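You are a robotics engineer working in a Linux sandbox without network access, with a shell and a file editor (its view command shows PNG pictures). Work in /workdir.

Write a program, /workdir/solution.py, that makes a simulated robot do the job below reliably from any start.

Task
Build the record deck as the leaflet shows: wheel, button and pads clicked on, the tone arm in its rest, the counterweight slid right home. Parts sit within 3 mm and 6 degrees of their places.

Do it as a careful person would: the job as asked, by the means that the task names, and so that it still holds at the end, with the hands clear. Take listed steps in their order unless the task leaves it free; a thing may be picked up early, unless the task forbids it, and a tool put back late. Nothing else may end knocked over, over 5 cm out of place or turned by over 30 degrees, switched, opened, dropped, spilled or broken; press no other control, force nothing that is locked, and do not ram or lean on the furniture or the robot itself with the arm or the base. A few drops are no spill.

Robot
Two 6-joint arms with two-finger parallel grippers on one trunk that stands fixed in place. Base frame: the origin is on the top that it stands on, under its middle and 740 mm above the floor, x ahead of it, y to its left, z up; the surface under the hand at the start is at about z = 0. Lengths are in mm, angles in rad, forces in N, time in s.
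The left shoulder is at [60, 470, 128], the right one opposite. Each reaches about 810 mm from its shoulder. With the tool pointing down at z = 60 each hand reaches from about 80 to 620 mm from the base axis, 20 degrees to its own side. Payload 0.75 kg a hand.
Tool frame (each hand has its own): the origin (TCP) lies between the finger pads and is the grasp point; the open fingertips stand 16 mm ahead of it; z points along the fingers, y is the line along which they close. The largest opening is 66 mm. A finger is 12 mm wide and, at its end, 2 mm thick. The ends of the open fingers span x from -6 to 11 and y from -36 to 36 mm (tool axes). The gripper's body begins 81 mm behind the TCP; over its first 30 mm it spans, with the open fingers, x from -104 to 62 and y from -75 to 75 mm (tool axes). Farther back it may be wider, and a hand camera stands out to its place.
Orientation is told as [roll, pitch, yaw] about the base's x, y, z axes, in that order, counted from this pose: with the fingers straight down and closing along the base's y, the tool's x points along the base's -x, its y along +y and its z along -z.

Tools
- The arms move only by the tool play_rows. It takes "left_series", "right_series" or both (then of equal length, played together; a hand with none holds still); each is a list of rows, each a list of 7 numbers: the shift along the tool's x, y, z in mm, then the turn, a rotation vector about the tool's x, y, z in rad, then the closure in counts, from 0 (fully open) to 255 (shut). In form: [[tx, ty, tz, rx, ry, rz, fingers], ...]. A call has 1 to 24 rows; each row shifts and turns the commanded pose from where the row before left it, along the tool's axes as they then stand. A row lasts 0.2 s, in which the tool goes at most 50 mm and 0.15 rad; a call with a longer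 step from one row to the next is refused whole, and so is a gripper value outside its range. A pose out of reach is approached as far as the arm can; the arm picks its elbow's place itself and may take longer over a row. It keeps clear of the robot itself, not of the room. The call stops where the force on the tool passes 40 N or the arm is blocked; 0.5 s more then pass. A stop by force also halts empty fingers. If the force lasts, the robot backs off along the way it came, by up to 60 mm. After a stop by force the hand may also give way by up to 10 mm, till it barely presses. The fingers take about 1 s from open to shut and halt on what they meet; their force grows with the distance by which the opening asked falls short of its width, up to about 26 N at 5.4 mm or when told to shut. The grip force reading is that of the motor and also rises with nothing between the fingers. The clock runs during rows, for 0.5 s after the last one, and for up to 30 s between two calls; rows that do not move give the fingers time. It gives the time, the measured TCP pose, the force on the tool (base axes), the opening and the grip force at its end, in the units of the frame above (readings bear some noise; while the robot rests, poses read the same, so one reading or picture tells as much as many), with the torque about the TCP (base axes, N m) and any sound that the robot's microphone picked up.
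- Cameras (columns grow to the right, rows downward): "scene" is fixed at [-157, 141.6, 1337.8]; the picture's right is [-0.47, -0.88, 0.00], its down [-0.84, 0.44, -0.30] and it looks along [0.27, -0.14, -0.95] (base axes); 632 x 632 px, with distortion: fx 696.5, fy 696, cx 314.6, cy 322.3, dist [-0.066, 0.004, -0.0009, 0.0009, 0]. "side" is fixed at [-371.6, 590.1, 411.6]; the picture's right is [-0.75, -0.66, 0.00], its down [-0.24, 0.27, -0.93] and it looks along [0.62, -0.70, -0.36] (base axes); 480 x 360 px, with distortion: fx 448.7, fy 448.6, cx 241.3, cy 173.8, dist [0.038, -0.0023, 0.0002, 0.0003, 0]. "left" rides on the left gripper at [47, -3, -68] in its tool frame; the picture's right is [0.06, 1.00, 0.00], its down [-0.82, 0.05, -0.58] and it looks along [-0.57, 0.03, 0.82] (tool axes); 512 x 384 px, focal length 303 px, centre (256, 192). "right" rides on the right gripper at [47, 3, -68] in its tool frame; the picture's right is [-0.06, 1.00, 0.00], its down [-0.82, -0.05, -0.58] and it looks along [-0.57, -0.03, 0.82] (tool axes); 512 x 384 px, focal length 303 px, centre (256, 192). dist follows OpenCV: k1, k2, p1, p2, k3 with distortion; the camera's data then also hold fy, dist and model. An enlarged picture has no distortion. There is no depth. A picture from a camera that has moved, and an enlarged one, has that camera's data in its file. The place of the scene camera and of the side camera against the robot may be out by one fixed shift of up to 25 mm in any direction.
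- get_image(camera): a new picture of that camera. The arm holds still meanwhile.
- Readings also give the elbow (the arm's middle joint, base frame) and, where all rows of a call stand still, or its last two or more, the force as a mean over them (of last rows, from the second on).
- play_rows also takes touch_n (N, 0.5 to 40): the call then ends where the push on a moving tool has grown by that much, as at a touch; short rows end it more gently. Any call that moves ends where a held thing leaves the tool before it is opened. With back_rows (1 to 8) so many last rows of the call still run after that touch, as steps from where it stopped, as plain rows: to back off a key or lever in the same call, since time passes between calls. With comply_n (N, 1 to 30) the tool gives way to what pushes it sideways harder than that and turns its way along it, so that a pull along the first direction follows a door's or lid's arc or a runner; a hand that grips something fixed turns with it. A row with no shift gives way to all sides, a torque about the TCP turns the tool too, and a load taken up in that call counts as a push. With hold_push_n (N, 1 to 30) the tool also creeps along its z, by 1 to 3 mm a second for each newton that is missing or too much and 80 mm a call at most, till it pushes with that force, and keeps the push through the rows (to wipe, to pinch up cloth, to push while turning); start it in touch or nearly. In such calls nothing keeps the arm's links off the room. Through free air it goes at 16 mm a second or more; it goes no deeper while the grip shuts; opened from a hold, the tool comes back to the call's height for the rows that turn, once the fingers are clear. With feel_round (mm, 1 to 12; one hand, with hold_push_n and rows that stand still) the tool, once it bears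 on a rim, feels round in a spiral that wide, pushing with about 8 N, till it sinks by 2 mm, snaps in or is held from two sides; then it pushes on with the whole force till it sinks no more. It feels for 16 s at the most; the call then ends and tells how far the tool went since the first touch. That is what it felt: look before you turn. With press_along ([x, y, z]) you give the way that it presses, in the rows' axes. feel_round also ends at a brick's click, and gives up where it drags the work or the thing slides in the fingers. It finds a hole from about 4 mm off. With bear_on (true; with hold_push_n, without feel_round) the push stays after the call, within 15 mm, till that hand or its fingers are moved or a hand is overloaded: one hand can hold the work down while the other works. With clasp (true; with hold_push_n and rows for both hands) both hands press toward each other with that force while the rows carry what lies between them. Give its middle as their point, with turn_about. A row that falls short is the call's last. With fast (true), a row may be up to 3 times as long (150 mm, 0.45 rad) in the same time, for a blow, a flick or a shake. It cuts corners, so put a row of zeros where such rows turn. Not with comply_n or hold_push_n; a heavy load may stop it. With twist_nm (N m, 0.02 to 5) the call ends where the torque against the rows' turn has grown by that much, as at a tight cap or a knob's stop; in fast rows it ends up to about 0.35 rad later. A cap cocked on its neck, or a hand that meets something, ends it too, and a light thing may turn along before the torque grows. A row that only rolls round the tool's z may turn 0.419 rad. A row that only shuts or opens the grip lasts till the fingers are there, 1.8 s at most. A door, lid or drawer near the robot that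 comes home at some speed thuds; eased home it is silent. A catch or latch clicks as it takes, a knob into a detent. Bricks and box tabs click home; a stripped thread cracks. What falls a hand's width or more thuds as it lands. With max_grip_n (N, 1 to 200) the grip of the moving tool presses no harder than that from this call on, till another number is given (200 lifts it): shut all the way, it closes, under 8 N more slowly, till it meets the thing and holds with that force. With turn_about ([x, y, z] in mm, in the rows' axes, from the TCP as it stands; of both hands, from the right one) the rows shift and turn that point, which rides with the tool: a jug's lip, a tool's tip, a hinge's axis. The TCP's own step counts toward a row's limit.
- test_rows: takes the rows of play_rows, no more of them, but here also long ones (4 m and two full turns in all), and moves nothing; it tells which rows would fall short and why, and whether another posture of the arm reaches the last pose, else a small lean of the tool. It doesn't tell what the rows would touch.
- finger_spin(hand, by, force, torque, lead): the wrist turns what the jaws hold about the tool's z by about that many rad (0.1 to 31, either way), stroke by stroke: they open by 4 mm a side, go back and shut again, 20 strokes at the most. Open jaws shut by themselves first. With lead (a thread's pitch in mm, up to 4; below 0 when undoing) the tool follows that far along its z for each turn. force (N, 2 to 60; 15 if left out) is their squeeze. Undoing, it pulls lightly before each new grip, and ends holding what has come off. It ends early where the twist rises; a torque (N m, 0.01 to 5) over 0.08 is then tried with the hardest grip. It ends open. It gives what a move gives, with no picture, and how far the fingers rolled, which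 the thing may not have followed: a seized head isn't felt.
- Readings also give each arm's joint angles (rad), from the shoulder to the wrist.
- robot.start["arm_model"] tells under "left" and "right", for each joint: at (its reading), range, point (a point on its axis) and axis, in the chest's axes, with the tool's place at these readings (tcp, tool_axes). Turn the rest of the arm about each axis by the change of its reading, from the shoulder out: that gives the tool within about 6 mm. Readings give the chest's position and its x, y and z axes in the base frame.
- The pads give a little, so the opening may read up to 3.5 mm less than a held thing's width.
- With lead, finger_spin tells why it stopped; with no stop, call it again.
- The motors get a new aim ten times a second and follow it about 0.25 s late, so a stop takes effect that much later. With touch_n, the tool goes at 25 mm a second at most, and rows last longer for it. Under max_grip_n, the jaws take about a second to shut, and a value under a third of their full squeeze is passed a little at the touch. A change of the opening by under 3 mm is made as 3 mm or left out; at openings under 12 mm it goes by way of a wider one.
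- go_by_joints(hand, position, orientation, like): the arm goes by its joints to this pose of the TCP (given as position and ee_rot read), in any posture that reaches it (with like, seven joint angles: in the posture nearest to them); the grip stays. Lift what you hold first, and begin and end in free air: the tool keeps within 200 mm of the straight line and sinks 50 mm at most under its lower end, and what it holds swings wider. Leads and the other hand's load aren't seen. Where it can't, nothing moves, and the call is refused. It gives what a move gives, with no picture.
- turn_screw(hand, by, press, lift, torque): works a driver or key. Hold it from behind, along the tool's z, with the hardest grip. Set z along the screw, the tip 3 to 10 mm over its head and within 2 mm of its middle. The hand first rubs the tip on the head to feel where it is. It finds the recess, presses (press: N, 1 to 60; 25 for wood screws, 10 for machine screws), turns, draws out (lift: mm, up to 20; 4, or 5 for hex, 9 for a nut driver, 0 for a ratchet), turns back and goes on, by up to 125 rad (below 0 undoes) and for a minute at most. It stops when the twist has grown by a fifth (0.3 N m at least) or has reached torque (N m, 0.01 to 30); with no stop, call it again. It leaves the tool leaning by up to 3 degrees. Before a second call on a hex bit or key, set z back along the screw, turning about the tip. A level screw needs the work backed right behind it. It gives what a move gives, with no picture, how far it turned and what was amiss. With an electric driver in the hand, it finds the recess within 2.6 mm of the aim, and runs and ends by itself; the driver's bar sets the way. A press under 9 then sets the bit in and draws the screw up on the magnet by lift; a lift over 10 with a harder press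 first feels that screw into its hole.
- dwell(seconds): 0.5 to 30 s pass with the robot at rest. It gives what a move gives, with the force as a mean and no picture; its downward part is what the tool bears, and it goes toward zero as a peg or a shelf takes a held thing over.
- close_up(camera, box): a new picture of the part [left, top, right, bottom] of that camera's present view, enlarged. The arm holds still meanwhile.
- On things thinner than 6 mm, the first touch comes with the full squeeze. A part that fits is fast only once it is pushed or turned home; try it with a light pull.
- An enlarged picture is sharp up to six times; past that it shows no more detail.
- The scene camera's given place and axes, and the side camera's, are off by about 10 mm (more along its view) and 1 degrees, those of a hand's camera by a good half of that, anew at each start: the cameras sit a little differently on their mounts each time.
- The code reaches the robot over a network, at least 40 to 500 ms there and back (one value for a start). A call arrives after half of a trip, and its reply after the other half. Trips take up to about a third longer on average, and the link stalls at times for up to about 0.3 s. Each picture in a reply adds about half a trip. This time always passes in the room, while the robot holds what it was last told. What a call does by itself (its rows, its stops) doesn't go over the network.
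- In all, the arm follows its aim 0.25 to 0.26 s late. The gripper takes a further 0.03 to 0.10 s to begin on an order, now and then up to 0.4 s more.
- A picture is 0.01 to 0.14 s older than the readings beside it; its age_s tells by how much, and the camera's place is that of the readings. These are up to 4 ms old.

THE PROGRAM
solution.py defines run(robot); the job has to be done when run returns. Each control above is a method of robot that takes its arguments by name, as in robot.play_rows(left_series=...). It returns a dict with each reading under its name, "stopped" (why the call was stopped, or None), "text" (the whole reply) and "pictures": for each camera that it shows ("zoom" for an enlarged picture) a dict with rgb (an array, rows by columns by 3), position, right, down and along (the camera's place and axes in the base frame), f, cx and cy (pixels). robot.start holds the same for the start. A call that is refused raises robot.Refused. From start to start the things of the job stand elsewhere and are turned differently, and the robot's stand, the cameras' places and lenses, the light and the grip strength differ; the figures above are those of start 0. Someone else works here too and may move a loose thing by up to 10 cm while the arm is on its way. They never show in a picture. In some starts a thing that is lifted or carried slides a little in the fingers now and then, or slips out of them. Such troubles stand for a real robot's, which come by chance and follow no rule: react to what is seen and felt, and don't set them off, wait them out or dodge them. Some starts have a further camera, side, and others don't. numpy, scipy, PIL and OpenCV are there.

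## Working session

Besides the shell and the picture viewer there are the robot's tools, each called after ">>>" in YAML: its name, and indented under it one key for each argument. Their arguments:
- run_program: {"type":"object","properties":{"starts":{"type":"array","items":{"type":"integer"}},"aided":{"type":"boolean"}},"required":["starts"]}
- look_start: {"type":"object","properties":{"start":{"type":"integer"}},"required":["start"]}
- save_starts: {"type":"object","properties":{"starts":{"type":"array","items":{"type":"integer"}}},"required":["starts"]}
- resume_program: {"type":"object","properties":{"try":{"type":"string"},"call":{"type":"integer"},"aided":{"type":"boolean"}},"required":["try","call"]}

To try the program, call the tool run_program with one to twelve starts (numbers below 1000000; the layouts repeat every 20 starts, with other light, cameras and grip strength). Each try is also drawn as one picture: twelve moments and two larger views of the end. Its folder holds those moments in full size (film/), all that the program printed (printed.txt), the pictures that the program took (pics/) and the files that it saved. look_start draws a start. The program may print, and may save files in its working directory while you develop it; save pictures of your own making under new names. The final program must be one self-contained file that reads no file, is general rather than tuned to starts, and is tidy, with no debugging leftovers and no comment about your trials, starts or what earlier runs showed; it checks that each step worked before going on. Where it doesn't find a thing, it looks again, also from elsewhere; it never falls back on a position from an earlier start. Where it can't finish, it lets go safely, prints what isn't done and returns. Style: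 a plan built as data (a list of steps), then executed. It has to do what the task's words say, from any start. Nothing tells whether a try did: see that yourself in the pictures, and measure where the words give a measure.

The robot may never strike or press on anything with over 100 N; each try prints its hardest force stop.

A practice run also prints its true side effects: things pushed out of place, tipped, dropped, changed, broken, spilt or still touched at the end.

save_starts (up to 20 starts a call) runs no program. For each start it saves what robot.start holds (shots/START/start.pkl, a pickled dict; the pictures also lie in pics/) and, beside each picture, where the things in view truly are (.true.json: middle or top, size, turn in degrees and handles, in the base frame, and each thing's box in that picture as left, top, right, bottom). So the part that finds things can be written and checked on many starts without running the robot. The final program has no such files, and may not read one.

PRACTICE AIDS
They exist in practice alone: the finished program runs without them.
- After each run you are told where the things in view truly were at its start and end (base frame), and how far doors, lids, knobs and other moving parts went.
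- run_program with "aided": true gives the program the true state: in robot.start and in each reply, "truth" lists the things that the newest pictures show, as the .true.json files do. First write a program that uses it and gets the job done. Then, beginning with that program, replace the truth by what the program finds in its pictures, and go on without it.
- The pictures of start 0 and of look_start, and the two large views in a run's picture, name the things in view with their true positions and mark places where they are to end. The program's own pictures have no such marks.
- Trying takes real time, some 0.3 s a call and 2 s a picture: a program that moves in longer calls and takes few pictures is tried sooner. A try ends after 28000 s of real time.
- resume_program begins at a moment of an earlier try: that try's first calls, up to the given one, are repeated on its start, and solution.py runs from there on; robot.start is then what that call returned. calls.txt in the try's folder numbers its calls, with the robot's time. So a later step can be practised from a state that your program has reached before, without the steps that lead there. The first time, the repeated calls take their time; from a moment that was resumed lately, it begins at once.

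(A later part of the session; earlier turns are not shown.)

```bash
cd /workdir; ls runs | tail -20; grep -n -A22 "== rest" runs/041_start102/log.txt | cut -c1-260 | head -70
```

```text
039_start63
039_start64
039_start65
039_start68
039_start72
039_start78
040_start82
040_start85
040_start86
040_start87
040_start89
040_start90
040_start92
041_start102
041_start105
041_start106
041_start107
041_start109
041_start110
041_start112
186:== rest fit_part clock 1070.1 cpu 185
187- confirm #530 s0.61 d(0.2 0.5 -0.8 -0.2 0.1 0.9) v83  
188- inspect #535 s0.71 h8 d(-0.3 0.8 0.4 0.6 0.1 0.8) v84 open 15.8 
189-take #535  right cost 3.4 lean 0 w17 op35 short0 tool(3.0 0.0 64.5) 
190-refit #540 s0.77 d(0.7 -1.3 -0.0 0.0 -0.0 -0.0) v85 rot(0.0 -0.0 -0.4) 
191-inspect #542 s0.74 h9 d(0.0 -0.0 0.1 -0.0 -0.0 -0.1) v86 open 15.8 
192- settle #547  (-0.6 -0.0 6.8) (0.1 0.7 6.5) (-0.4 -0.0 6.9) (-0.3 -0.0 7.3) 
193- inspect #550 s0.70 h9 d(0.4 0.2 -0.0 0.2 -0.4 -0.0) v87 open 15.8 
194-slip_on #550  True (0.2 0.9 -1.1) (-0.1 0.5 -7.0)2 F(0.7 1.2 -0.3) 
195-drive #554  (0.2 1.3 11.9) (-0.2 1.4 7.2) (-0.3 1.3 2.6) (-0.2 1.3 -0.4) F(-0.2 -1.0 -2.6) 
196-let go at (-1.4 -0.9 -0.3) rot(-2.3 1.3 0.1) F(-0.2 -1.0 -2.6)
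197-standing_out #557 s0.52 d(-0.1 0.6 -0.3 -0.2 0.1 -1.3) v88 -0.3 
198-== pillar fit_part clock 1135.5 cpu 193
199- confirm #560 s0.71 d(0.1 0.3 -0.1 -0.1 0.2 -0.0) v89  
200- inspect #565 s0.77 h8 d(-0.7 0.5 0.2 0.7 0.4 -0.0) v90 open 16.5 
201-take #565  right cost 3.1 lean 0 w18 op36 short0 tool(3.0 0.0 53.8) 
202-refit #570 s0.65 d(-0.7 1.0 -0.0 0.0 0.0 0.3) v91 rot(0.0 -0.0 -0.1) 
203-inspect #572 s0.72 h9 d(0.0 -0.0 0.0 -0.0 -0.1 -0.0) v92 open 16.5 
204- settle #575  (-0.0 0.5 6.5) (0.1 -0.4 6.8) 
205- inspect #577 s0.71 h9 d(-0.0 -0.2 0.0 -0.2 -0.0 0.0) v93 open 16.5 
206-slip_on #577  True (0.2 0.5 -3.1) F(-0.7 -2.3 -1.2) 
207-drive #581  (0.5 -0.0 16.1) (0.0 0.2 10.4) (0.8 -0.1 4.6) (0.1 0.1 0.0) F(0.4 0.1 -0.2) 
208-let go at (-1.2 -1.4 0.1) rot(-1.0 2.4 60.0) F(0.4 0.1 -0.2)
--
270:== rest review clock 1389.3 cpu 222
271-face #694   
272-standing_out #695 s0.50 d(0.3 -0.6 -2.7 -0.6 0.4 4.8) v120 None 
273-face #697   
274-standing_out #698 s0.51 d(0.5 -0.7 -2.4 -0.6 0.3 3.7) v121 -2.4 
275-== tone arm review clock 1402.0 cpu 223
276-face #700   
277-standing_out #701 s0.56 d(0.1 -0.4 -0.1 0.2 -0.2 -0.0) v122 -0.1 
278-== weight review clock 1406.0 cpu 224
279-face #703   
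280- refit #705 s0.50 d(-0.1 -0.2 -0.0 0.0 -0.0 -0.8) v123 rot(0.0 -0.0 -0.9) 
281-standing_out #705 s0.79 d(0.0 -0.0 0.3 -0.0 -0.2 0.4) v124 0.0 
282-PRINT The deck is built.
283-calls 706 real 1870.5950877666473 cpu 224.781523524 MB 399
```

```bash
cd /workdir; cat src/60_hand.py
```

```text
# ---------------------------------------------------------------- one arm with its gripper and camera

# What an arm's readings don't tell: six joint offsets, a step of the camera's mount, a step of the arm's base.
FLAW_SPREAD = np.r_[np.array([0.5, 0.4, 0.4, 2, 2, 2]) * DEG, 6, 6, 6, np.full(3, 0.6 * DEG),
                    5, 4, 1.5, np.array([0.3, 0.4, 0.1]) * DEG]
FULL_OPENING = 66.0
SHAKE = 1.3
LEVELS = (100, 130, 170, 220, 290, 70, 0)
DRAWN_IN = np.array([-22, 100, 0, 102]) * DEG


class Setback(Exception):
    """Something went otherwise than planned."""


def closure_for(opening):
    return int(np.clip(round(255 * (1 - opening / FULL_OPENING)), 0, 255))


class Hand:
    """Poses are true ones, in the base frame, unless they are called told (as the motors read them)."""

    def __init__(self, robot, name):
        self.robot, self.name = robot, name
        self.flaws = np.zeros(len(FLAW_SPREAD))
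        self.note(robot.start)
        self.told_mount = inv(self.told) @ View(robot.start["pictures"][name]).told
        self.aim, self.closure, self.trim = self.told, 0, np.zeros(6)
        self.load, self.load_pose, self.heard_click = None, None, False

    def note(self, reply):
        self.reply = reply
        self.told = told_pose(reply, self.name)
        self.q = joints_at(self.name, self.told, told_joints(reply, self.name))
        self.opening = reply[self.name + "_gripper_width"]
        return reply

    def tool_at(self, q, flaws=None):
        flaws = self.flaws if flaws is None else flaws
        return nudged(chain(self.name, q + flaws[:6])[2], flaws[12:], SHOULDER[self.name])

    def mount(self, flaws=None):
        return self.told_mount @ nudged(np.eye(4), (self.flaws if flaws is None else flaws)[6:12])

    @property
    def tool(self):
        return self.tool_at(self.q)

    @property
    def held(self):
        """The pose of the load."""
        return self.tool @ self.load_pose

    def postures(self, T):
        """The joint readings at which the tool truly is at T."""
        base = nudged(np.eye(4), self.flaws[12:], SHOULDER[self.name])
        return [q - self.flaws[:6] for q in postures(self.name, inv(base) @ T)]

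    def joints_for(self, T, near):
        """The posture for T that lies nearest to another, as far as the joints go."""
        q = min(self.postures(T) or [near], key=lambda q: norm(q - near))
        return np.clip(q, JOINT_RANGE[:, 0] + 2.5 * DEG, JOINT_RANGE[:, 1] - 2.5 * DEG)

    def posture(self, T, near=None):
        """A sound posture for T (if given, close to another), or None."""
        sound = [q for q in self.postures(T) if joint_room(q) > 4 * DEG and abs(q[4]) > 10 * DEG and q[2] > 24 * DEG
                 and (near is None or (abs(q - near).max() < 50 * DEG and q[4] * near[4] > 0))]
        return min(sound, key=lambda q: abs(q[3]) + 0.4 * abs(q[5]), default=None)

    def body(self, opening=None):
        """Points on the gripper and on what it holds, in the tool's frame."""
        points = gripper_points(round(self.opening if opening is None else opening))
        return points if self.load is None else np.vstack([points, apply(self.load_pose, self.load.shape.corners)])

    def as_things(self, q):
        """The gripper and the arm's links in a posture, with room round them."""
        places = chain(self.name, q)[0][[1, 2, 4, 5]]
        links = [block((-55, -55, -30), (55, 55, norm(end - start)), place=pose(start, swing(Z, end - start)))
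                 for start, end in zip(places, places[1:])]
        gripper = Shape(*fingers(0).solids, *[block(low - 20, high + 20) for low, high in PALM_BOXES])
        return [Thing("gripper", gripper, self.tool_at(q)), Thing("arm", Shape(*links), np.eye(4))]

    def raised(self, q, level):
        """A posture like q in which the hand is above a level, drawn in if the arm would be too short."""
        T = self.tool_at(q)
        rise = level - apply(T, self.body())[:, 2].min()
        inward = unit((SHOULDER[self.name] - chain(self.name, q)[0][4]) * (1, 1, 0))
        for draw in (0, 0.2, -0.2, 0.4, 0.7, -0.5, 1.0):
            higher = q if rise < 1 else self.posture(shifted(T, rise * (Z + draw * inward)), q)
            if higher is not None:
                return higher
        return None

    def is_clear(self, start, end, relief, margin, gap):
        """Whether the joints' straight way between two postures keeps clear of things."""
        body = self.body()
        return all(relief.gap(np.vstack([apply(self.tool_at(q), body), link_points(self.name, q)]), margin) > gap
                   for q in np.linspace(start, end, 2 + int(abs(end - start).max() / (2 * DEG))))

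    def exits(self, q, relief, gap):
        """The postures to which the hand can rise from q, by their levels."""
        raised = {level: self.raised(q, level) for level in LEVELS}
        return {level: up for level, up in raised.items() if up is not None and self.is_clear(q, up, relief, 2, gap)}

    def route(self, goal, relief):
        """Postures that lead over everything from above the hand to above a goal."""
        ups, overs = self.exits(self.q, relief, -4), self.exits(goal, relief, 0)
        is_near = norm(self.tool_at(goal)[:2, 3] - self.tool[:2, 3]) < 100
        for margin in (18, 7, 2):
            is_free = functools.partial(self.is_clear, relief=relief, margin=margin, gap=22)
            for level in sorted(LEVELS) if is_near else LEVELS:
                if level in ups and level in overs and is_free(ups[level], overs[level]):
                    return [ups[level], overs[level]]
            way = self.detour(ups.values(), overs.values(), goal, is_free)
            if way:
                return way
        raise Setback(f"the {self.name} arm has no clear way")

    def detour(self, ups, overs, goal, is_free):
        """A way from one of some postures to one of some others by the fewest stops with the arm drawn in, or None."""
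        stops = set(itertools.product((self.q[0], self.q[0] / 2, goal[0] / 2, goal[0]), (self.q[5], 0, goal[5])))
        ways = [[up] for up in ups]
        for way in ways:
            over = next((q for q in overs if len(way) > 1 and is_free(way[-1], q)), None)
            if over is not None:
                return way + [over]
            for waist, spin in sorted(stops, key=lambda stop: norm(stop - (self.q + goal)[[0, 5]] / 2)):
                if is_free(way[-1], np.r_[waist, DRAWN_IN, spin]):
                    stops.remove((waist, spin))
                    ways.append(way + [np.r_[waist, DRAWN_IN, spin]])
        return None

    def transit(self, goal, relief):
        """Goes to a posture: straight up, over everything by the joints, and straight down."""
        up, *onward = self.route(goal, relief)
        if up is not self.q:
            self.move((self.tool_at(up), 120))
        for q in onward:
            self.travel(q)
        if onward[-1] is not goal:
            self.move((self.tool_at(goal), 100))

    def travel(self, q):
        """Goes by the joints to these readings, by halves where the robot finds the way too roundabout."""
        middle, half = slack_band(self.name, q)
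        ahead = q + middle + half * np.clip((q - self.q) / FRICTION, -1, 1)
        aim = chain(self.name, ahead)[2]
        try:
            reply = self.robot.go_by_joints(
                hand=self.name, position=aim[:3, 3].tolist(),
                orientation=Rotation.from_matrix(aim[:3, :3] @ TOOL_DOWN).as_euler("xyz").tolist(),
                like=np.insert(ahead * joint_signs(self.name), 2, 0).tolist())
        except self.robot.Refused as why:
            if abs(q - self.q).max() < 20 * DEG:
                raise Setback(f"the {self.name} arm won't go there ({why})")
            self.travel((self.q + q) / 2)
            self.travel(q)
        else:
            self.arrive(reply, aim)

    def anchor(self):
        """Tells the arm to stay where it is, whatever it was aiming at."""
        self.travel(self.q)

    def play(self, aims, **options):
        """Plays rows through some aims for the joints."""
        rows, ends = [], [self.aim]
        for aim in aims:
            way = difference(chain(self.name, aim)[2], ends[-1])
            start, count = ends[-1], 1 + int(max(norm(way[:3]) / 48, norm(way[3:]) / 0.14))
            for k in range(count):
                step = inv(ends[-1]) @ nudged(start, way * (k + 1) / count)
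                shift, spin = step[:3, 3].round(1), turn_of(step).round(4)
                rows.append([*shift.tolist(), *spin.tolist(), self.closure])
                ends.append(ends[-1] @ pose(shift, turn(spin)))
        for first in range(0, len(rows), 24):
            reply = self.robot.play_rows(**{self.name + "_series": rows[first:first + 24]}, **options)
            self.arrive(reply, ends[min(first + 24, len(rows))])

    def arrive(self, reply, aim):
        self.note(reply)
        self.aim = self.told if reply["stopped"] else aim
        self.heard_click |= bool(re.search("heard.*(snap|click)", reply["text"]))
        if reply["stopped"] or "out of reach" in reply["text"]:
            raise Setback(reply["stopped"] or f"the {self.name} arm fell short")

    def move(self, *legs, loose=(), **options):
        """Goes straight from pose to pose; each leg is (pose, speed in mm a second).

        Each joint is led by what its friction will hold back, but the loose ones are shaken
        instead, so that they give way to the least push.
        """
        start, path = self.tool, [self.q]
        for end, speed in legs:
            way = difference(end, start)
            count = 1 + int(max(norm(way[:3]) / (0.2 * speed), norm(way[3:]) / 0.12))
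            for k in range(count):
                path.append(self.joints_for(nudged(start, way * (k + 1) / count), path[-1]))
            start = end
        aims = []
        for k in [*range(1, len(path)), len(path) - 1]:
            middle, half = slack_band(self.name, path[k])
            ways = np.clip((path[min(k + 1, len(path) - 1)] - path[max(k - 2, 0)]) / (0.25 * FRICTION), -1, 1)
            ways[list(loose)] = SHAKE * (-1) ** len(aims)
            aims.append(path[k] + middle + self.trim + half * ways)
        self.play(aims + [path[-1] + middle + self.trim], **options)

    def levers(self, point):
        """How a point that rides with the tool moves, and how the tool turns, with each joint."""
        J = jacobian(self.name, self.q)
        return np.vstack([J[:3] + np.cross(J[3:].T, point - self.tool[:3, 3]).T, J[3:]])

    def light_joints(self, axis):
        return steering(jacobian(self.name, self.q), axis)[0]

    def ease(self, change, loose, rows=6, bend=0.0):
        """Changes the posture by a little while the loose joints are shaken free of their friction."""
        middle, half = slack_band(self.name, self.q)
        change = change * min(1.0, 3 * DEG / (abs(change).max() + 1e-9))
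        ways, rest = np.sign(change), self.q + middle + self.trim + bend
        aims = []
        for k in range(rows):
            ways[loose] = SHAKE * (-1) ** k
            aims.append(rest + change * min(1, (k + 1) / (rows - 3)) + half * ways)
        self.play(aims + [rest + change])

    def bend_for(self, force, point):
        """How far the joints' aims have to lead for the tool to put a force on a point."""
        return 1e-3 * (force @ self.levers(point)[:3]) / STIFFNESS

    def stiffen(self, force):
        """Takes up the joints' slack, so that the fingertips stand still against a push."""
        middle, half = slack_band(self.name, self.q)
        self.play([self.q + middle + np.clip(self.bend_for(force, self.tool[:3, 3]), -0.8 * half, 0.8 * half)])

    def correction(self, rider, goal, with_turn, driving=True):
        """The change of a few joints that takes a frame riding with the tool to a goal: two light ones steer it,
        one may drive it along the goal's z axis, and the last may turn it about that axis."""
        light, now = self.light_joints(goal[:3, 2]), self.tool @ rider
        to_goal = np.kron(np.eye(2), goal[:3, :3].T)
        levers, way = to_goal @ self.levers(now[:3, 3]), to_goal @ difference(goal, now)
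        drive = min((j for j in range(5) if j not in light),
                    key=lambda j: norm(np.linalg.solve(levers[:3, [*light, j]] + 1e-6 * np.eye(3), Z)))
        joints, rows = light + [drive] * driving + [5] * with_turn, [0, 1] + [2] * driving + [5] * with_turn
        change = np.zeros(6)
        change[joints] = np.linalg.solve(levers[np.ix_(rows, joints)], way[rows])
        return change, light + [5] * with_turn

    def miss(self, rider, goal):
        """Where a frame riding with the tool stands against a goal, in the goal's axes."""
        return difference(inv(goal) @ self.tool @ rider, np.eye(4))

    def settle(self, rider, goal, with_turn=False):
        """Lines a riding frame up with a goal's z axis, and learns by how much the light joints fall short."""
        goal = goal @ pose(self.miss(rider, goal)[2] * Z)
        for _ in range(6):
            change, light = self.correction(rider, goal, with_turn, driving=norm(self.miss(rider, goal)[2]) > 2)
            wanted = self.q + change
            self.ease(change, light)
            self.trim[light] = np.clip(self.trim + 0.6 * (wanted - self.q), -DEG, DEG)[light]
            miss = self.miss(rider, goal)
            if norm(miss[:2]) < 0.4 and not (with_turn and abs(miss[5]) > 0.3 * DEG):
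                return

    def drive(self, rider, goal, most, with_turn=False):
        """Drives a riding frame down a goal's z axis in short strokes, pressing harder while it lags.

        Ends at the goal, at a click, or where the most force gets it no farther; gives the way that is left.
        """
        force, stroke = 0.0, 3.0
        left = self.miss(rider, goal)[2]
        while left > 0.3 and not self.heard_click:
            stroke = min(stroke, left + 1)
            try:
                self.ease(*self.correction(rider, goal @ pose((left - stroke) * Z), with_turn),
                          bend=self.bend_for(-force * goal[:3, 2], (self.tool @ rider)[:3, 3]))
            except Setback as why:
                if "force" not in str(why):
                    raise
                break
            gained, left = left - self.miss(rider, goal)[2], self.miss(rider, goal)[2]
            if gained < 0.5 and force >= most:
                break
            lag = 1 - gained / stroke
            force = float(np.clip(force + (5 * lag if lag > 0.3 or lag < 0 else 0), 0, most))
            stroke = 3.0 if lag > 0.3 or force else 6.0
        return left

    def set_opening(self, opening, **options):
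        self.closure = closure_for(opening)
        self.play([self.q + slack_band(self.name, self.q)[0] + self.trim], **options)

    def viewpoint(self, point, yaw, lean, distance):
        """The tool's pose at which the camera looks at a point; yaw counts from the arm's own direction."""
        x, y, _ = point - SHOULDER[self.name]
        R = turn(Z * (math.atan2(y, x) + yaw)) @ turn(-Y * lean) @ TOOL_DOWN
        return pose(point - R @ apply(self.mount(), distance * Z), R)

    def view_of(self, picture):
        view = View(picture)
        view.q = joints_at(self.name, view.told @ inv(self.told_mount), self.q)
        return self.orient(view)

    def orient(self, view):
        """Sets a view's camera, and marks the fingers in it, by the flaws as they are now known."""
        view.tool = self.tool_at(view.q)
        view.camera = view.tool @ self.mount()
        view.covered[:] = 0
        view.cover(fingers(self.opening), view.tool)
        return view

    def outlook(self):
        """A view in the tool's frame that marks what the fingers and the load hide from the camera."""
        view = View(self.robot.start["pictures"][self.name], self.mount())
        view.cover(fingers(self.opening), np.eye(4))
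        if self.load:
            view.cover(self.load.shape, self.load_pose)
        return view

    def look(self, points=None):
        """The camera's whole picture, or an enlarged one of the part that holds some points."""
        if points is None:
            return self.view_of(self.robot.get_image(camera=self.name)["pictures"][self.name])
        whole = self.outlook()
        box = whole.box_round(whole.pixels(apply(inv(self.tool), points)))
        return self.view_of(self.robot.close_up(camera=self.name, box=box)["pictures"]["zoom"])

    def mosaic(self):
        """A top view, pieced together from enlarged quarters of the camera's picture."""
        size = self.outlook().size
        boxes = [np.round(np.r_[corner * size, (corner + 0.55) * size]).astype(int).tolist()
                 for corner in np.array([(0, 0), (0.45, 0), (0, 0.45), (0.45, 0.45)])]
        tiles = [self.view_of(self.robot.close_up(camera=self.name, box=box)["pictures"]["zoom"]) for box in boxes]
        eye = tiles[0].eye
        rim = np.vstack([tile.on_level(tile.size * [(0, 0), (0, 1), (1, 0), (1, 1)], 0) for tile in tiles])[:, :2]
        return top_view(tiles, np.maximum(rim.min(axis=0), eye[:2] - eye[2]), np.minimum(rim.max(axis=0), eye[:2] + eye[2]),
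                        500 / eye[2])
```

```bash
cd /workdir; sed -n 208,250p runs/041_start102/log.txt | cut -c1-260; for d in runs/04[1]* runs/03[789]*; do echo $d $(grep -A4 "== rest fit" $d/log.txt | head -0) $(awk '/== rest fit/{f=1} /== pillar fit/{f=0} f&&/^standing_out/{print $4,$5,$6,$7,$8,$9}' $d/log.txt | tail -1) "|" $(awk '/== rest review/{f=1} /== tone arm review/{f=0} f&&/^standing_out/{print $4,$5,$6,$7,$8,$9}' $d/log.txt | tail -1); done; ls runs/041_start102 | head -20
```

```text
let go at (-1.2 -1.4 0.1) rot(-1.0 2.4 60.0) F(0.4 0.1 -0.2)
standing_out #584 s0.73 d(-0.1 0.1 0.1 -0.0 -0.1 -0.0) v94 0.1 
== tone arm fit_part clock 1187.5 cpu 201
 confirm #588 s0.63 d(0.1 0.6 0.3 0.0 0.2 0.0) v95  
 inspect #593 s0.65 h8 d(-0.5 -0.3 0.3 -0.4 0.3 -0.4) v96 open 20.8 
take #593  right cost 5.7 lean 0 w22 op34 short0 tool(3.0 0.0 17.5) 
refit #597 s0.66 d(-0.3 -0.3 -0.0 0.0 0.0 0.0) v97 rot(0.0 -0.0 -0.1) 
inspect #600 s0.59 h9 d(0.0 -0.0 0.0 0.0 -0.2 0.0) v98 open 20.8 
 settle #603  (-0.2 0.5 6.8) (0.1 0.3 7.3) 
 inspect #605 s0.59 h9 d(-0.0 -0.0 -0.0 0.0 0.0 0.1) v99 open 20.8 
slip_on #605  True (-0.5 -0.2 -4.2) F(-2.7 -3.3 -2.5) 
drive #607  (-0.3 -0.6 1.2) (0.4 0.5 -1.5) F(-1.7 -3.9 -2.3) 
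let go at (0.3 0.3 0.6) rot(-1.4 1.0 -0.0) F(-1.7 -3.9 -2.3)
standing_out #610 s0.60 d(0.3 0.3 0.8 0.0 0.2 -0.0) v100 0.8 
== weight fit_part clock 1238.5 cpu 208
 confirm #614 s0.65 d(-4.7 -9.8 1.9 -163.3 75.7 -0.0) v101  
 inspect #619 s0.68 h8 d(-0.5 -0.2 -0.4 0.2 -0.1 0.8) v102 open 21.4 
take #619  right cost 7.6 lean 120 w23 op41 short0 tool(-9.1 0.0 4.2) 
refit #623 s0.62 d(0.8 0.5 0.0 0.0 0.0 -0.0) v103 rot(0.0 -0.0 -0.1) 
inspect #626 s0.58 h9 d(-0.1 -0.0 0.0 -0.0 -0.3 0.0) v104 open 21.4 
 settle #629  (0.2 0.6 6.8) (-0.4 0.1 7.7) 
 inspect #631 s0.45 h9 d(-4.5 0.5 2.1 -0.0 0.0 0.0) v105 open 21.4 
slip_on #631  True (-0.8 0.3 -4.2) F(1.1 2.6 0.5) 
drive #635  (-0.1 0.5 15.6) (-0.5 1.8 9.7) (-0.3 0.6 3.6) (-0.6 -0.5 -1.2) F(1.1 1.5 0.6) 
let go at (-0.6 -0.6 -1.2) rot(-1.6 0.1 -6.4) F(1.1 1.5 0.6)
 refit #639 s0.71 d(-0.8 -0.5 0.0 0.0 -0.0 -0.0) v106 rot(0.0 -0.0 -0.1) 
standing_out #639 s0.76 d(0.2 0.0 0.1 -0.0 -0.5 1.2) v107 0.2 
  approach #642  right cost 0.3 q(52.3 31.1 68.2 0.9 79.2 -37.1) 
  settle #643  (-0.2 -0.0 6.6) 
 pinch #645   
squeeze #648   
 refit #650 s0.43 d(-0.1 0.9 -0.0 -0.0 -0.0 0.3) v108 rot(0.0 -0.0 0.2) 
standing_out #650 s0.77 d(0.1 -0.0 0.3 0.0 -0.4 -1.0) v109 0.1 
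== wheel review clock 1314.1 cpu 215
face #653   
standing_out #654 s0.80 d(0.5 -0.6 -0.7 0.9 1.1 -0.0) v110 -0.7 
== button review clock 1322.2 cpu 216
face #657   
standing_out #658 s0.72 d(0.3 -0.2 0.6 -0.1 0.4 0.0) v111 0.6 
== platter review clock 1329.7 cpu 217
face #661   
standing_out #662 s0.74 d(0.1 1.1 0.3 -0.2 -0.1 -1.6) v112 0.3 
== pad 1 review clock 1337.4 cpu 219
runs/041_start102 d(-0.1 0.6 -0.3 -0.2 0.1 -1.3) | d(0.5 -0.7 -2.4 -0.6 0.3 3.7)
runs/041_start105 d(0.2 -0.1 -0.6 -0.2 0.0 0.0) | d(-0.0 -0.5 -3.1 -0.8 0.4 -0.0)
runs/041_start106 d(-0.4 0.1 -0.4 -0.2 0.0 -0.1) | d(0.2 -0.6 -2.7 -0.4 0.3 -0.2)
runs/041_start107 d(0.4 -0.4 0.1 -0.2 -0.1 -0.7) | d(0.6 -0.4 -2.9 -0.8 0.4 -0.5)
runs/041_start109 d(-0.5 0.5 -0.3 -0.3 0.0 -0.2) | d(-0.0 0.0 -3.4 -0.9 0.5 1.0)
runs/041_start110 d(-0.0 0.4 0.4 -0.2 0.0 -0.7) | d(0.4 -0.5 -2.6 -0.8 0.6 1.1)
runs/041_start112 d(0.2 -0.0 -0.3 -0.1 -0.0 -0.2) | d(-0.1 -0.3 -3.1 -0.8 0.5 -0.7)
runs/037_start43 |
runs/037_start44 |
runs/037_start45 |
runs/037_start48 |
runs/037_start51 |
runs/037_start52 |
runs/037_start55 |
runs/037_start58 |
runs/037_start59 |
runs/038_start60 d(0.2 0.1 -0.2 -0.1 0.0 -0.6) | d(-0.5 0.6 -2.8 -1.0 0.6 -0.5)
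runs/038_start61 d(0.3 0.0 0.2 -0.2 -0.1 -0.9) | d(-0.0 -0.4 -2.5 -0.6 0.2 -0.6)
runs/038_start73 d(0.1 -0.3 0.0 -0.1 -0.0 0.1) | d(0.1 0.1 -2.9 -0.8 0.3 -0.6)
runs/039_start63 d(0.0 0.6 -0.4 -0.5 -0.0 -0.7) | d(0.4 -0.9 -3.0 -0.7 0.3 0.8)
runs/039_start64 d(0.5 -0.5 -0.8 -0.2 0.1 -0.5) | d(-0.3 0.2 -3.0 -0.8 0.3 0.8)
runs/039_start65 |
runs/039_start68 d(-0.3 0.7 -0.6 -0.3 -0.2 -0.4) | d(-0.5 0.5 -3.1 -0.9 0.3 -0.2)
runs/039_start72 |
runs/039_start78 d(0.1 -0.2 0.1 -0.3 -0.0 -0.4) | d(0.3 -0.4 -2.5 -0.7 0.4 1.8)
calls.pkl
calls.txt
film
film.png
log.txt
pics
printed.txt
solution.py
survey.pkl
v001_bearing_confirm.jpg
v001_bearing_confirm.pkl
v002_bearing_inspect.jpg
v002_bearing_inspect.pkl
v003_plinth_refit.jpg
v003_plinth_refit.pkl
v004_bearing_inspect.jpg
v004_bearing_inspect.pkl
v005_bearing_inspect.jpg
v005_bearing_inspect.pkl
v006_bearing_standing_out.jpg
```

```bash
cd /workdir; cat src/30_views.py | sed -n 1,246p
```

```text
# ---------------------------------------------------------------- pictures and edge fitting

class View:
    """One undistorted picture with the pose of its camera (x right, y down, z along)."""

    def __init__(self, picture, camera=None):
        self.rgb = np.asarray(picture["rgb"])
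        self.f, self.centre = float(picture["f"]), np.array([picture["cx"], picture["cy"]]) - 0.5
        axes = Rotation.from_matrix(np.c_[picture["right"], picture["down"], picture["along"]]).as_matrix()
        self.told = pose(picture["position"], axes)
        self.camera = self.told if camera is None else camera
        self.size = np.array(self.rgb.shape[1::-1])
        self.covered = np.zeros(self.rgb.shape[:2], np.uint8)

    @property
    def eye(self):
        return self.camera[:3, 3]

    def pixels(self, points):
        p = apply(inv(self.camera), points)
        return self.centre + self.f * p[..., :2] / np.maximum(p[..., 2:], 1.0)

    def on_level(self, pixels, z):
        """Where the rays through some pixels meet the level z."""
        flat = (np.asarray(pixels, float) - self.centre) / self.f
        rays = np.concatenate([flat, np.ones_like(flat[..., :1])], axis=-1) @ self.camera[:3, :3].T
        return self.eye + rays * (z - self.eye[2]) / rays[..., 2:]

    def shows(self, pixels, margin=2):
        inside = ((pixels > margin) & (pixels < self.size - 1 - margin)).all(axis=-1)
        at = np.clip(np.round(pixels), 0, self.size - 1).astype(int)
        return inside & (self.covered[at[..., 1], at[..., 0]] == 0)

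    def filled_by(self, shape, T, margin=0):
        """The pixels that a shape fills, with a margin round them."""
        filled = np.zeros_like(self.covered)
        for solid in shape.solids:
            for corners in solid.pieces():
                hull = cv2.convexHull(np.round(np.clip(self.pixels(apply(T, corners)), -9999, 9999)).astype(np.int32))
                cv2.fillConvexPoly(filled, hull, 1)
                cv2.polylines(filled, [hull], True, 1, max(1, round(2 * margin)))
        return filled > 0

    def cover(self, shape, T):
        self.covered |= self.filled_by(shape, T, self.f / 100)

    def box_round(self, pixels):
        """A box for an enlarged picture that holds these pixels."""
        low, high = np.clip(pixels.min(axis=0), 0, self.size), np.clip(pixels.max(axis=0), 0, self.size)
        size = self.size * np.clip(((high - low) / self.size).max(), 1 / 6, 1)
        corner = np.clip((low + high - size) / 2, 0, self.size - size)
        return [int(round(v)) for v in (*corner, *(corner + size))]

    @functools.lru_cache(14)
    def blurred(self, blur):
        return cv2.GaussianBlur(np.float32(self.rgb), (0, 0), blur)

    def colours(self, pixels, blur=0.8):
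        grid = np.asarray(pixels, np.float32).reshape(len(pixels), -1, 2)
        found = cv2.remap(self.blurred(blur), grid, None, cv2.INTER_LINEAR, borderMode=cv2.BORDER_REPLICATE)
        return found.reshape(*np.shape(pixels)[:-1], 3)

    def trace(self, points, tangents):
        """Pixels and unit normals of edge points, and which of them the picture shows."""
        pixels = self.pixels(points)
        along = self.pixels(points + 0.05 * tangents) - pixels
        length = np.linalg.norm(along, axis=1) * np.linalg.norm(points - self.eye, axis=1) / (0.05 * self.f)
        keep = self.shows(pixels) & (length > 0.2)
        return pixels, unit(along)[:, ::-1] * (1, -1), keep

    def slopes(self, pixels, normals, reach):
        """Offsets along each normal, and the edge strength (0 to 1) at each of them."""
        pitch = max(0.5, reach / 16)
        blur = 0.8 if pitch < 1 else 1.5 if pitch < 2 else 3.0
        offsets = np.arange(-round(reach / pitch) - 2, round(reach / pitch) + 3) * pitch
        line = pixels[:, None] + offsets[:, None] * normals[:, None]
        side = normals[:, None, ::-1] * (2 * blur, -2 * blur)
        colour = sum(self.colours(line + k * side, blur) for k in (-1, 0, 1)) / 3
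        slope = np.linalg.norm(colour[:, 2:] - colour[:, :-2], axis=2) * blur / (2 * pitch)
        slope *= self.shows(line[:, 1:-1], 1)
        return offsets[1:-1], slope


def edge_peaks(view, pixels, normals, reach):
    """The places (sub-pixel) and strengths of the edges that cross each normal."""
    offsets, slope = view.slopes(pixels, normals, reach)
    left, mid, right = slope[:, :-2], slope[:, 1:-1], slope[:, 2:]
    peak = (mid >= left) & (mid > right) & (left > 0) & (right > 0)
    shift = 0.5 * (left - right) / np.minimum(left - 2 * mid + right, -1e-6)
    places = offsets[1:-1] + np.where(peak, shift, 0) * (offsets[1] - offsets[0])
    strength = np.maximum(mid - 1.0, 0)
    return places, np.where(peak, strength / (strength + 6.0), 0)


def edge_rows(view, points, normals, about):
    """How the pixels of points move along their normals under a step about a point."""
    p = apply(inv(view.camera), points)
    pull = np.c_[normals, -(normals * p[:, :2]).sum(axis=1) / p[:, 2]] * view.f / p[:, 2:]
    pull = pull @ view.camera[:3, :3].T
    return np.c_[pull, np.cross(points - about, pull)]


def seen_edges(shape, T, view, step, hidden=None):
    points, tangents = shape.outline(apply(inv(T), view.eye), step)
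    points, tangents = apply(T, points), tangents @ T[:3, :3].T
    pixels, normals, keep = view.trace(points, tangents)
    if hidden is not None and keep.any():
        keep[keep] = ~hidden(points[keep], view.eye)
    return points[keep], tangents[keep], pixels[keep], normals[keep]


Fit = collections.namedtuple("Fit", "T support evidence information")


def fit(shape, T, views, slack, reach, step=1.0, hidden=None, about=None):
    """Moves a shape from pose T onto the edges in some views.

    slack is the 6 x 6 covariance of the step (shift, turn about the point `about`), and
    reach is how far off, in mm, the edges may lie at first. Gives the pose, the edges' mean support
    (0 to 1), the length of those that are seen less of those that are missed, and the information
    matrix that they gave. Edges that lie in the dark aren't missed.
    """
    start, stiffness = T, np.linalg.inv(slack)
    centre = apply(inv(T), T[:3, 3] if about is None else about)
    finest = min((norm(T[:3, 3] - v.eye) / v.f for v in views), default=1.0)
    rounds = max(2, int(math.log(max(reach / (2.5 * finest), 1)) / math.log(1.7)) + 3)
    for level in range(rounds):
        about, measured, light = apply(T, centre), [], []
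        for view in views:
            points, _, pixels, normals = seen_edges(shape, T, view, step, hidden)
            if len(points) < 6:
                continue
            width = max(2.5, reach / 1.7 ** level * view.f / np.median(np.linalg.norm(points - view.eye, axis=1)))
            measured.append((edge_rows(view, points, normals, about), width,
                             *edge_peaks(view, pixels, normals, 1.5 * width)))
            light.append(view.colours(pixels, 3.0).max(axis=1))
        if not measured:
            return Fit(start, 0.0, 0.0, np.zeros((6, 6)))
        drift = np.r_[about - apply(start, centre), turn_of(T[:3, :3] @ start[:3, :3].T)]
        move = np.zeros(6)
        for spread in (0.6, 0.5, 0.4, 0.33):
            information, gain, scores = np.zeros((6, 6)), np.zeros(6), []
            for rows, width, places, strength in measured:
                sigma = spread * width
                weight = strength * np.exp(-0.5 * ((places - (rows @ move)[:, None]) / sigma) ** 2)
                scores.append(weight.max(axis=1))
                total = weight.sum(axis=1)
                target = (weight * places).sum(axis=1) / (total + 1e-9)
                trust = scores[-1] / (scores[-1] + 0.25) / (4 * sigma ** 2)
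                information += rows.T @ (rows * trust[:, None])
                gain += rows.T @ (trust * target)
            move = np.linalg.solve(information + stiffness, gain - stiffness @ drift)
        T, scores = nudged(T, move, about), np.concatenate(scores)
    lit = np.maximum(np.clip((np.concatenate(light) - 15) / 30, 0.05, 1), scores)
    return Fit(T, float(scores.sum() / lit.sum()), step * float((scores - 0.25 * lit).sum()), information)


def spread(shift, tilt, spin=None, axis=Z, rise=None):
    """A covariance for a step: shift in mm (rise: along the axis), tilt and spin about the axis in rad."""
    along = np.outer(axis, axis)
    across = np.eye(3) - along
    C = np.zeros((6, 6))
    C[:3, :3] = shift ** 2 * across + (shift if rise is None else rise) ** 2 * along
    C[3:, 3:] = tilt ** 2 * across + (tilt if spin is None else spin) ** 2 * along
    return C


class EdgeMap:
    """Edge strength by direction, in a shrunk picture; maps of some paints may follow as further layers."""

    BINS, UNSEEN = 12, 0.2

    def __init__(self, view, shrink, paints=()):
        self.view, self.shrink = view, min(1.0, shrink)
        size = np.round(view.size * self.shrink).astype(int)
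        self.factor = size / view.size
        small = cv2.GaussianBlur(cv2.resize(np.float32(view.rgb), size, interpolation=cv2.INTER_AREA), (0, 0), 0.7)
        gx, gy = (cv2.Scharr(small, cv2.CV_32F, *d) / 32 for d in ((1, 0), (0, 1)))
        xx, yy, xy = (gx * gx).sum(axis=2), (gy * gy).sum(axis=2), (gx * gy).sum(axis=2)
        slope, direction = np.sqrt(xx + yy), 0.5 * np.arctan2(2 * xy, xx - yy)
        slope = np.maximum(slope - np.maximum(1.0, 0.6 * cv2.blur(slope, (7, 7))), 0)
        covered = cv2.resize(view.covered.astype(np.float32), size, interpolation=cv2.INTER_AREA) > 0.3
        self.strength = np.where(covered, 0, slope / (slope + 3.0))
        maps = []
        for k in range(self.BINS):
            fitting = (self.strength * np.cos(direction - k * math.pi / self.BINS) ** 8).astype(np.float32)
            maps.append(cv2.GaussianBlur(cv2.dilate(fitting, np.ones((2, 2))), (0, 0), 0.7))
        maps += [cv2.resize(paint, size, interpolation=cv2.INTER_AREA) * ~covered for paint in paints]
        self.maps = np.round(255 * np.maximum(maps, self.UNSEEN * covered)).astype(np.uint8)

    def match(self, points, tangents, reach, paints=-1):
        """For each of some outlines: its best support, and the shift within reach (pixels) that gives it.

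        Points for which a paint's number is given lie on a face, not on an edge.
        """
        r = max(1, int(reach * self.shrink))
        padded = np.pad(self.maps, ((0, 0), (2 * r, 2 * r), (2 * r, 2 * r)), constant_values=255 * self.UNSEEN)
        windows = np.lib.stride_tricks.sliding_window_view(padded, (2 * r + 1, 2 * r + 1), axis=(1, 2))
        pixels, normals, _ = self.view.trace(points.reshape(-1, 3), tangents.reshape(-1, 3))
        bins = np.round(np.arctan2(normals[:, 1], normals[:, 0]) / math.pi * self.BINS).astype(int) % self.BINS
        bins = np.where(np.ravel(paints) < 0, bins, self.BINS + np.ravel(paints))
        last = np.array(windows.shape[2:0:-1]) - 1
        x, y = np.clip(np.round((pixels + 0.5) * self.factor) + r, 0, last).astype(int).T
        kind = np.min_scalar_type(255 * points.shape[1])
        total = np.array([windows[tuple(places)].sum(axis=0, dtype=kind).ravel()
                          for places in np.reshape([bins, y, x], (3, *points.shape[:2])).swapaxes(0, 1)])
        y, x = np.divmod(total.argmax(axis=1), 2 * r + 1)
        return total.max(axis=1) / (255 * points.shape[1]), np.c_[x - r, y - r] / self.factor


def outlines(shape, poses, view, step, hidden=None):
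    """The points and the tangents of a shape's seen edges at some poses, equally many for each."""
    edges = [seen_edges(shape, T, view, step, hidden)[:2] for T in poses]
    count = max(6, max(len(points) for points, _ in edges))
    return np.stack([np.array(edge)[:, np.arange(count) * len(edge[0]) // count] if len(edge[0])
                     else np.broadcast_to(view.eye, (2, count, 3)) for edge in edges], axis=1)


def slide(shape, poses, view, reach, step=1.5, hidden=None):
    """The best of some poses, once each is shifted across the view by up to reach mm to where the edges match."""
    scale = view.f / apply(inv(view.camera), apply(poses[0], shape.corners.mean(axis=0)))[2]
    supports, shifts = EdgeMap(view, 1.5 / step / scale).match(*outlines(shape, poses, view, step, hidden), reach * scale)
    return shifted(poses[supports.argmax()], view.camera[:3, :2] @ shifts[supports.argmax()] / scale)


def level_with(other, T, view):
    """Pose T, shifted along the line of sight to the height of another."""
    return pose(view.on_level(view.pixels(T[:3, 3]), other[2, 3]), T[:3, :3])


def top_view(views, low, high, scale):
    """Pictures from one place, pieced together as if the camera had looked straight down on a part of the table."""
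    eye, size = views[0].eye, np.round(np.subtract(high, low) * scale).astype(int)
    cy, cx = (high - eye[:2]) * scale
    top = View(dict(rgb=np.zeros((*size, 3), np.float32), f=scale * eye[2], cx=cx, cy=cy, position=eye, right=-Y, down=-X, along=-Z))
    points = top.on_level(np.dstack(np.meshgrid(*map(np.arange, top.size))), 0)
    total = np.zeros(size, np.float32)
    for view in views:
        pixels = view.pixels(points).astype(np.float32)
        inner = cv2.distanceTransform(np.pad(1 - view.covered[2:-2, 2:-2], 2), cv2.DIST_L1, 3)
        weight = cv2.remap(inner, pixels, None, cv2.INTER_LINEAR)
        top.rgb += weight[..., None] * cv2.remap(np.float32(view.rgb), pixels, None, cv2.INTER_LINEAR)
        total += weight
    top.rgb = np.round(top.rgb / np.maximum(total, 1e-6)[..., None]).astype(np.uint8)
    top.covered = cv2.dilate((total < 1).astype(np.uint8), np.ones((7, 7)))
    return top
```

```bash
cd /workdir; cat src/70_grasps.py; ls runs/041_start102/*platter*refit*.pkl runs/041_start102/*rest*.pkl
```

```text
# ---------------------------------------------------------------- how the parts can be held

FINGER_MIDDLE, PAD_MIDDLE, PAD_END = 3.7, 3.0, 14.8
LEANS = [sign * angle * DEG for angle in (0, 12, 24, 34, 42, 50, 60, 75, 90, 105, 120, 130, 138, 146, 160, 180)
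         for sign in ((1, -1) if 0 < angle < 180 else (1,))]
ANY_TURN = [pose(rotation=turn(Z * k * 15 * DEG)) for k in range(24)]
HALF_TURNS = ANY_TURN[::12]
STEEPEST = 58 * DEG
HOVER = 55.0
CAMERA_PLACE = np.array([47.0, 0, -68])
ROOM_COST = {18: 0.0, 11: 0.2, 7: 0.6, 4: 1.6, 2: 4.5}

Grasp = collections.namedtuple("Grasp", "tool width cost")
Hold = collections.namedtuple("Hold", "cost part q opening short")
Carry = collections.namedtuple("Carry", "cost hand grasp take leave")


class Kind:
    """A kind of part.

    Its grips are (width, from z, to z[, place]) of the lines along which the pads may touch it, its crown is
    (opening, z) for fingertips that press it home, and its rests are the tilts at which it lies on a level top.
    """

    def __init__(self, shape, grips, crown, rests, is_round=True, two_ended=False):
        self.shape, self.grips, self.crown, self.is_round, self.two_ended = shape, grips, crown, is_round, two_ended
        self.rests = [self.resting(tilt * DEG) for tilt in rests]
        self.turns = ANY_TURN if is_round else ANY_TURN[:1]
        self.middle = (shape.corners.min(axis=0) + shape.corners.max(axis=0)) / 2 * (Z if is_round else 1)
        self.flip = pose(2 * self.middle, turn(Y * math.pi))

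    def resting(self, tilt):
        T = pose(rotation=turn(Y * tilt))
        corners = apply(T, self.shape.corners)
        return shifted(T, -np.r_[corners[:, :2].mean(axis=0), corners[:, 2].min()])

    def aliases(self, T):
        """The poses that leave the part as it is at T; the first has its y axis level."""
        if self.is_round and abs(T[2, 2]) < 0.995:
            level = unit(np.cross(Z, T[:3, 2]))
            T = pose(T[:3, 3], np.c_[np.cross(level, T[:3, 2]), level, T[:3, 2]])
        ends = [T, T @ self.flip] if self.two_ended else [T]
        return [end @ spin for end in ends for spin in self.turns]

    def doubt(self, tool, width):
        """How badly, in mm, the hand's camera tells the sideways place of the part's end in a grasp."""
        eye = apply(tool, CAMERA_PLACE)
        points, tangents = self.shape.outline(eye, 1.5)
        seen = ~fingers(width - 2).hides(apply(inv(tool), points), CAMERA_PLACE)
        pull = np.cross(tangents[seen], unit(points[seen] - eye))
        rows = np.c_[pull, np.cross(points[seen], pull)] / 0.25
        covariance = np.linalg.inv(rows.T @ rows + np.linalg.inv(spread(2, 3 * DEG)))
        return math.sqrt(covariance[0, 0] + covariance[1, 1])

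    def grasps(self):
        """Poses of the tool in the part's frame, the firmest first."""
        found, leans = {}, LEANS if len(self.rests) > 1 or abs(self.rests[0][2, 2]) < 0.9 else LEANS[:5]
        for width, low, high, *place in self.grips:
            place = place[0] if place else np.eye(4)
            line = np.outer(np.arange(low + 0.25, high, 0.5), Z)
            skin = np.vstack([solid.skin(step)[0] for solid, step in zip(fingers(width + 1).solids, (2, 2, 4, 4))])
            for lean, bite, level in itertools.product(leans, (3.5, 6, 9, 14), np.linspace(low, high, 7)[1:-1]):
                tool = pose(level * Z, turn(Y * lean) @ TOOL_DOWN) @ pose((-PAD_MIDDLE, 0, bite - PAD_END))
                x, _, z = apply(inv(tool), line).T
                held = 0.5 * ((abs(x - PAD_MIDDLE) < 5.5) & (z > -8) & (z < PAD_END - 1)).sum()
                tool = place @ tool
                key = (round(lean, 2), *np.round(tool[:3, 3] / 2.5), *np.round(tool[:3, 1]))
                if held >= 5 and key not in found and self.shape.depth(apply(tool, skin)).max() < 0:
                    found[key] = Grasp(tool, width, 36 / min(held, 18) + 2 / bite + 6 * self.doubt(tool, width))
        return sorted(found.values(), key=lambda grasp: grasp.cost)


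KINDS = {
    "bearing": Kind(BEARING, [(24, 22, 31), (15.8, 1, 21)], (15, 31), (0, 80.5, 180)),
    "spindle": Kind(SPINDLE, [(7, 41, 71), (20, 31, 39)], (13, 39), (90,)),
    "wheel": Kind(WHEEL, [(23, 16, 29.5)], (8, 30), (0, 90, 180)),
    "button": Kind(BUTTON, [(26, 0, 15.5)], (8, 17), (0, 90, 180)),
    "platter": Kind(PLATTER, [(15, 0, 13.8, third @ pose((27, 0, 0)) @ half) for third in THIRDS for half in HALF_TURNS],
                    (22, 14), (0,), is_round=False),
    "pad": Kind(PAD, [(22, 0, 10.5)], (8, 12), (0, 90, 180)),
    "rest": Kind(REST, [(17, 56, 72, half) for half in HALF_TURNS], (12, 72), (90, -90), is_round=False),
    "pillar": Kind(PILLAR, [(18, 30, 60)], (12, 60), (95.4,)),
    "tone arm": Kind(TONE_ARM, [(22, 0, 18.5, half) for half in HALF_TURNS], (8, 20), (0,), is_round=False),
    "weight": Kind(WEIGHT, [(22.8, 0, 12)], None, (0, 90), two_ended=True),
}


def strain(q):
    """A cost for working in a posture that is nearly stretched, nearly singular or near a joint's end."""
    elbow, wrist, room = q[2] / DEG, abs(q[4]) / DEG, joint_room(q) / DEG
    return max(0, 65 - elbow) ** 2 / 150 + max(0, 30 - wrist) / 8 + max(0, 14 - room) / 4


class Station:
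    """Some poses of a part, at one of which it is to be taken or, given the way out, to be left.

    The hand may let go of it as far as leeway short of its place. Holds like the shunned ones cost more.
    """

    def __init__(self, poses, relief, way_out=None, leeway=0, shunned=()):
        self.poses, self.relief, self.way_out, self.leeway, self.shunned = np.array(poses), relief, way_out, leeway, shunned

    def offers(self, hands, grasps):
        """The carries that some hands can begin here in some grasps, the cheapest first."""
        holds = ((hand, grasp, self.hold(hand, grasp)) for grasp in grasps for hand in hands)
        return sorted((Carry(grasp.cost + hold.cost, hand, grasp, hold, None) for hand, grasp, hold in holds if hold),
                      key=lambda offer: offer.cost)

    def best_of(self, offers, limit=math.inf):
        """The cheapest of some carries that can end here, under a limit, or None."""
        best = None
        for offer in offers:
            leave = offer.cost < limit and self.hold(offer.hand, offer.grasp, limit - offer.cost)
            if leave:
                limit = offer.cost + leave.cost
                best = offer._replace(cost=limit, leave=leave)
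        return best

    def hold(self, hand, grasp, limit=math.inf):
        """The cheapest way, under a limit, for a hand to have the part here in this grasp, or None."""
        best, leans = None, np.arccos(np.clip(-self.poses[:, 2, :3] @ grasp.tool[:3, 2], -1, 1))
        for part, lean in zip(self.poses[leans < STEEPEST], leans[leans < STEEPEST]):
            best = self.hold_at(hand, grasp, part, (lean / (35 * DEG)) ** 2, best.cost if best else limit) or best
        return best

    def hold_at(self, hand, grasp, part, cost, limit):
        tool, way_out = part @ grasp.tool, self.way_out
        q = hand.posture(tool) if cost < limit else None
        if q is None:
            return None
        cost += strain(q) + 0.1 * abs(q[3]) + 0.05 * abs(q[5])
        cost += 3 * sum(abs(q - other).max() < 20 * DEG for other in self.shunned)
        if way_out is not None:
            cost += max(0, 80 - steering(jacobian(hand.name, q), way_out)[1]) / 12
        if cost >= limit:
            return None
        back = -HOVER * tool[:3, 2]
        ends = [hand.posture(shifted(tool, way), q) for way in (back, 40 * (Z if way_out is None else way_out))]
        if any(end is None for end in ends) or self.relief.gap(link_points(hand.name, q), 18) < 10:
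            return None
        cost += 0.3 * sum(strain(end) for end in ends)
        ways = [0.2 * back, 0.5 * back, back]
        if way_out is None:
            choices = [(grasp.width + extra, 0, price) for extra, price in ((18, 0), (12, 0.4), (8, 1.5))]
        else:
            choices = [(grasp.width + 9, short, 0.25 * short) for short in range(0, int(self.leeway) + 1, 2)]
            ways += [12 * way_out, 30 * way_out]
        best = None
        for opening, short, price in choices:
            if cost + price >= limit:
                break
            points = apply(tool, gripper_points(round(opening))) + (short * way_out if short else 0)
            room = self.relief.room(points, 1.5)
            room = room and min(room, self.relief.room(np.vstack([points + way for way in ways]), 1.5))
            if room and cost + price + ROOM_COST[room] < limit:
                limit = cost + price + ROOM_COST[room]
                best = Hold(limit, part, q, opening, short)
        return best


def free_spots(relief, hand, radius, count=2):
    """Level places on the table or the boards with room for a part, the best for this hand first."""
    disc = np.array([r * turn(Z * a)[:, 0] for r in (0, 0.5, 1) for a in np.arange(16) * math.pi / 8])
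    rated = []
    for x, y in itertools.product(range(110, 441, 15), range(-480, 481, 15)):
        spot = np.array([x, y, 0.0])
        reach = norm((spot - SHOULDER[hand.name])[:2])
        floor = relief.under(spot + radius * disc, 2)
        if 250 < reach < 480 and floor.max() < 12 and np.ptp(floor) < 2 and np.ptp(relief.under(spot + radius * disc, 7)) < 2:
            crowd = sum(np.minimum(relief.under(spot + r * disc, 18), 90).mean() for r in (60, 120))
            rated.append((crowd + abs(reach - 360) / 10 + max(0, abs(y) - 400) / 4, x, y, floor.max()))
    spots = []
    for _, *spot in sorted(rated):
        if len(spots) < count and all(norm(other - spot) > 90 for other in spots):
            spots.append(np.array(spot))
    return spots


def stopovers(relief, hand, kind):
    """Poses in which a part could be set down."""
    radius = 6 + max(np.hypot(*apply(rest, kind.shape.corners)[:, :2].T).max() for rest in kind.rests)
    return [pose(spot, turn(Z * yaw)) @ rest for spot in free_spots(relief, hand, radius) for rest in kind.rests
            for yaw in (np.arange(12) * 30 * DEG if abs(rest[2, 2]) < 0.99 or not kind.is_round else [0])]


def next_carry(hands, kind, source, target):
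    """The cheapest carry toward a target, or None, and whether it gets there; if not, it ends at a stopover.

    Where no stopover is known to lead on, any will do that sets the part free.
    """
    takes = source.offers(hands, kind.grasps)
    direct = target.best_of(takes)
    if not takes or (direct and direct.cost < 11):
        return direct, True
    best, limit, leaves = None, direct.cost - 2 if direct else math.inf, target.offers(hands, kind.grasps)
    stops = [kind.aliases(T) for hand in hands for T in stopovers(source.relief, hand, kind)]
    for poses in stops:
        onward = Station(poses, source.relief).best_of(leaves, limit - takes[0].cost)
        first = onward and Station(poses, source.relief, Z, 4).best_of(takes, limit - onward.cost)
        if first:
            best, limit = first, first.cost + onward.cost
    if best is None and direct is None and stops:
        best = Station(np.concatenate(stops), source.relief, Z, 4).best_of(takes[:20])
    return best or direct, best is None
runs/041_start102/v038_platter_refit.pkl
runs/041_start102/v041_platter_refit.pkl
runs/041_start102/v043_platter_refit.pkl
runs/041_start102/v046_platter_refit.pkl
runs/041_start102/v048_platter_refit.pkl
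runs/041_start102/v051_platter_refit.pkl
runs/041_start102/v053_platter_refit.pkl
runs/041_start102/v055_platter_refit.pkl
runs/041_start102/v058_platter_refit.pkl
runs/041_start102/v059_platter_refit.pkl
runs/041_start102/v061_platter_refit.pkl
runs/041_start102/v065_platter_refit.pkl
runs/041_start102/v068_platter_refit.pkl
runs/041_start102/v069_platter_refit.pkl
runs/041_start102/v071_platter_refit.pkl
runs/041_start102/v075_platter_refit.pkl
runs/041_start102/v078_platter_refit.pkl
runs/041_start102/v079_platter_refit.pkl
runs/041_start102/v081_platter_refit.pkl
runs/041_start102/v083_rest_confirm.pkl
runs/041_start102/v084_rest_inspect.pkl
runs/041_start102/v086_rest_inspect.pkl
runs/041_start102/v087_rest_inspect.pkl
runs/041_start102/v088_rest_standing_out.pkl
runs/041_start102/v113_platter_refit.pkl
runs/041_start102/v115_platter_refit.pkl
runs/041_start102/v117_platter_refit.pkl
runs/041_start102/v118_platter_refit.pkl
runs/041_start102/v120_rest_standing_out.pkl
runs/041_start102/v121_rest_standing_out.pkl
```

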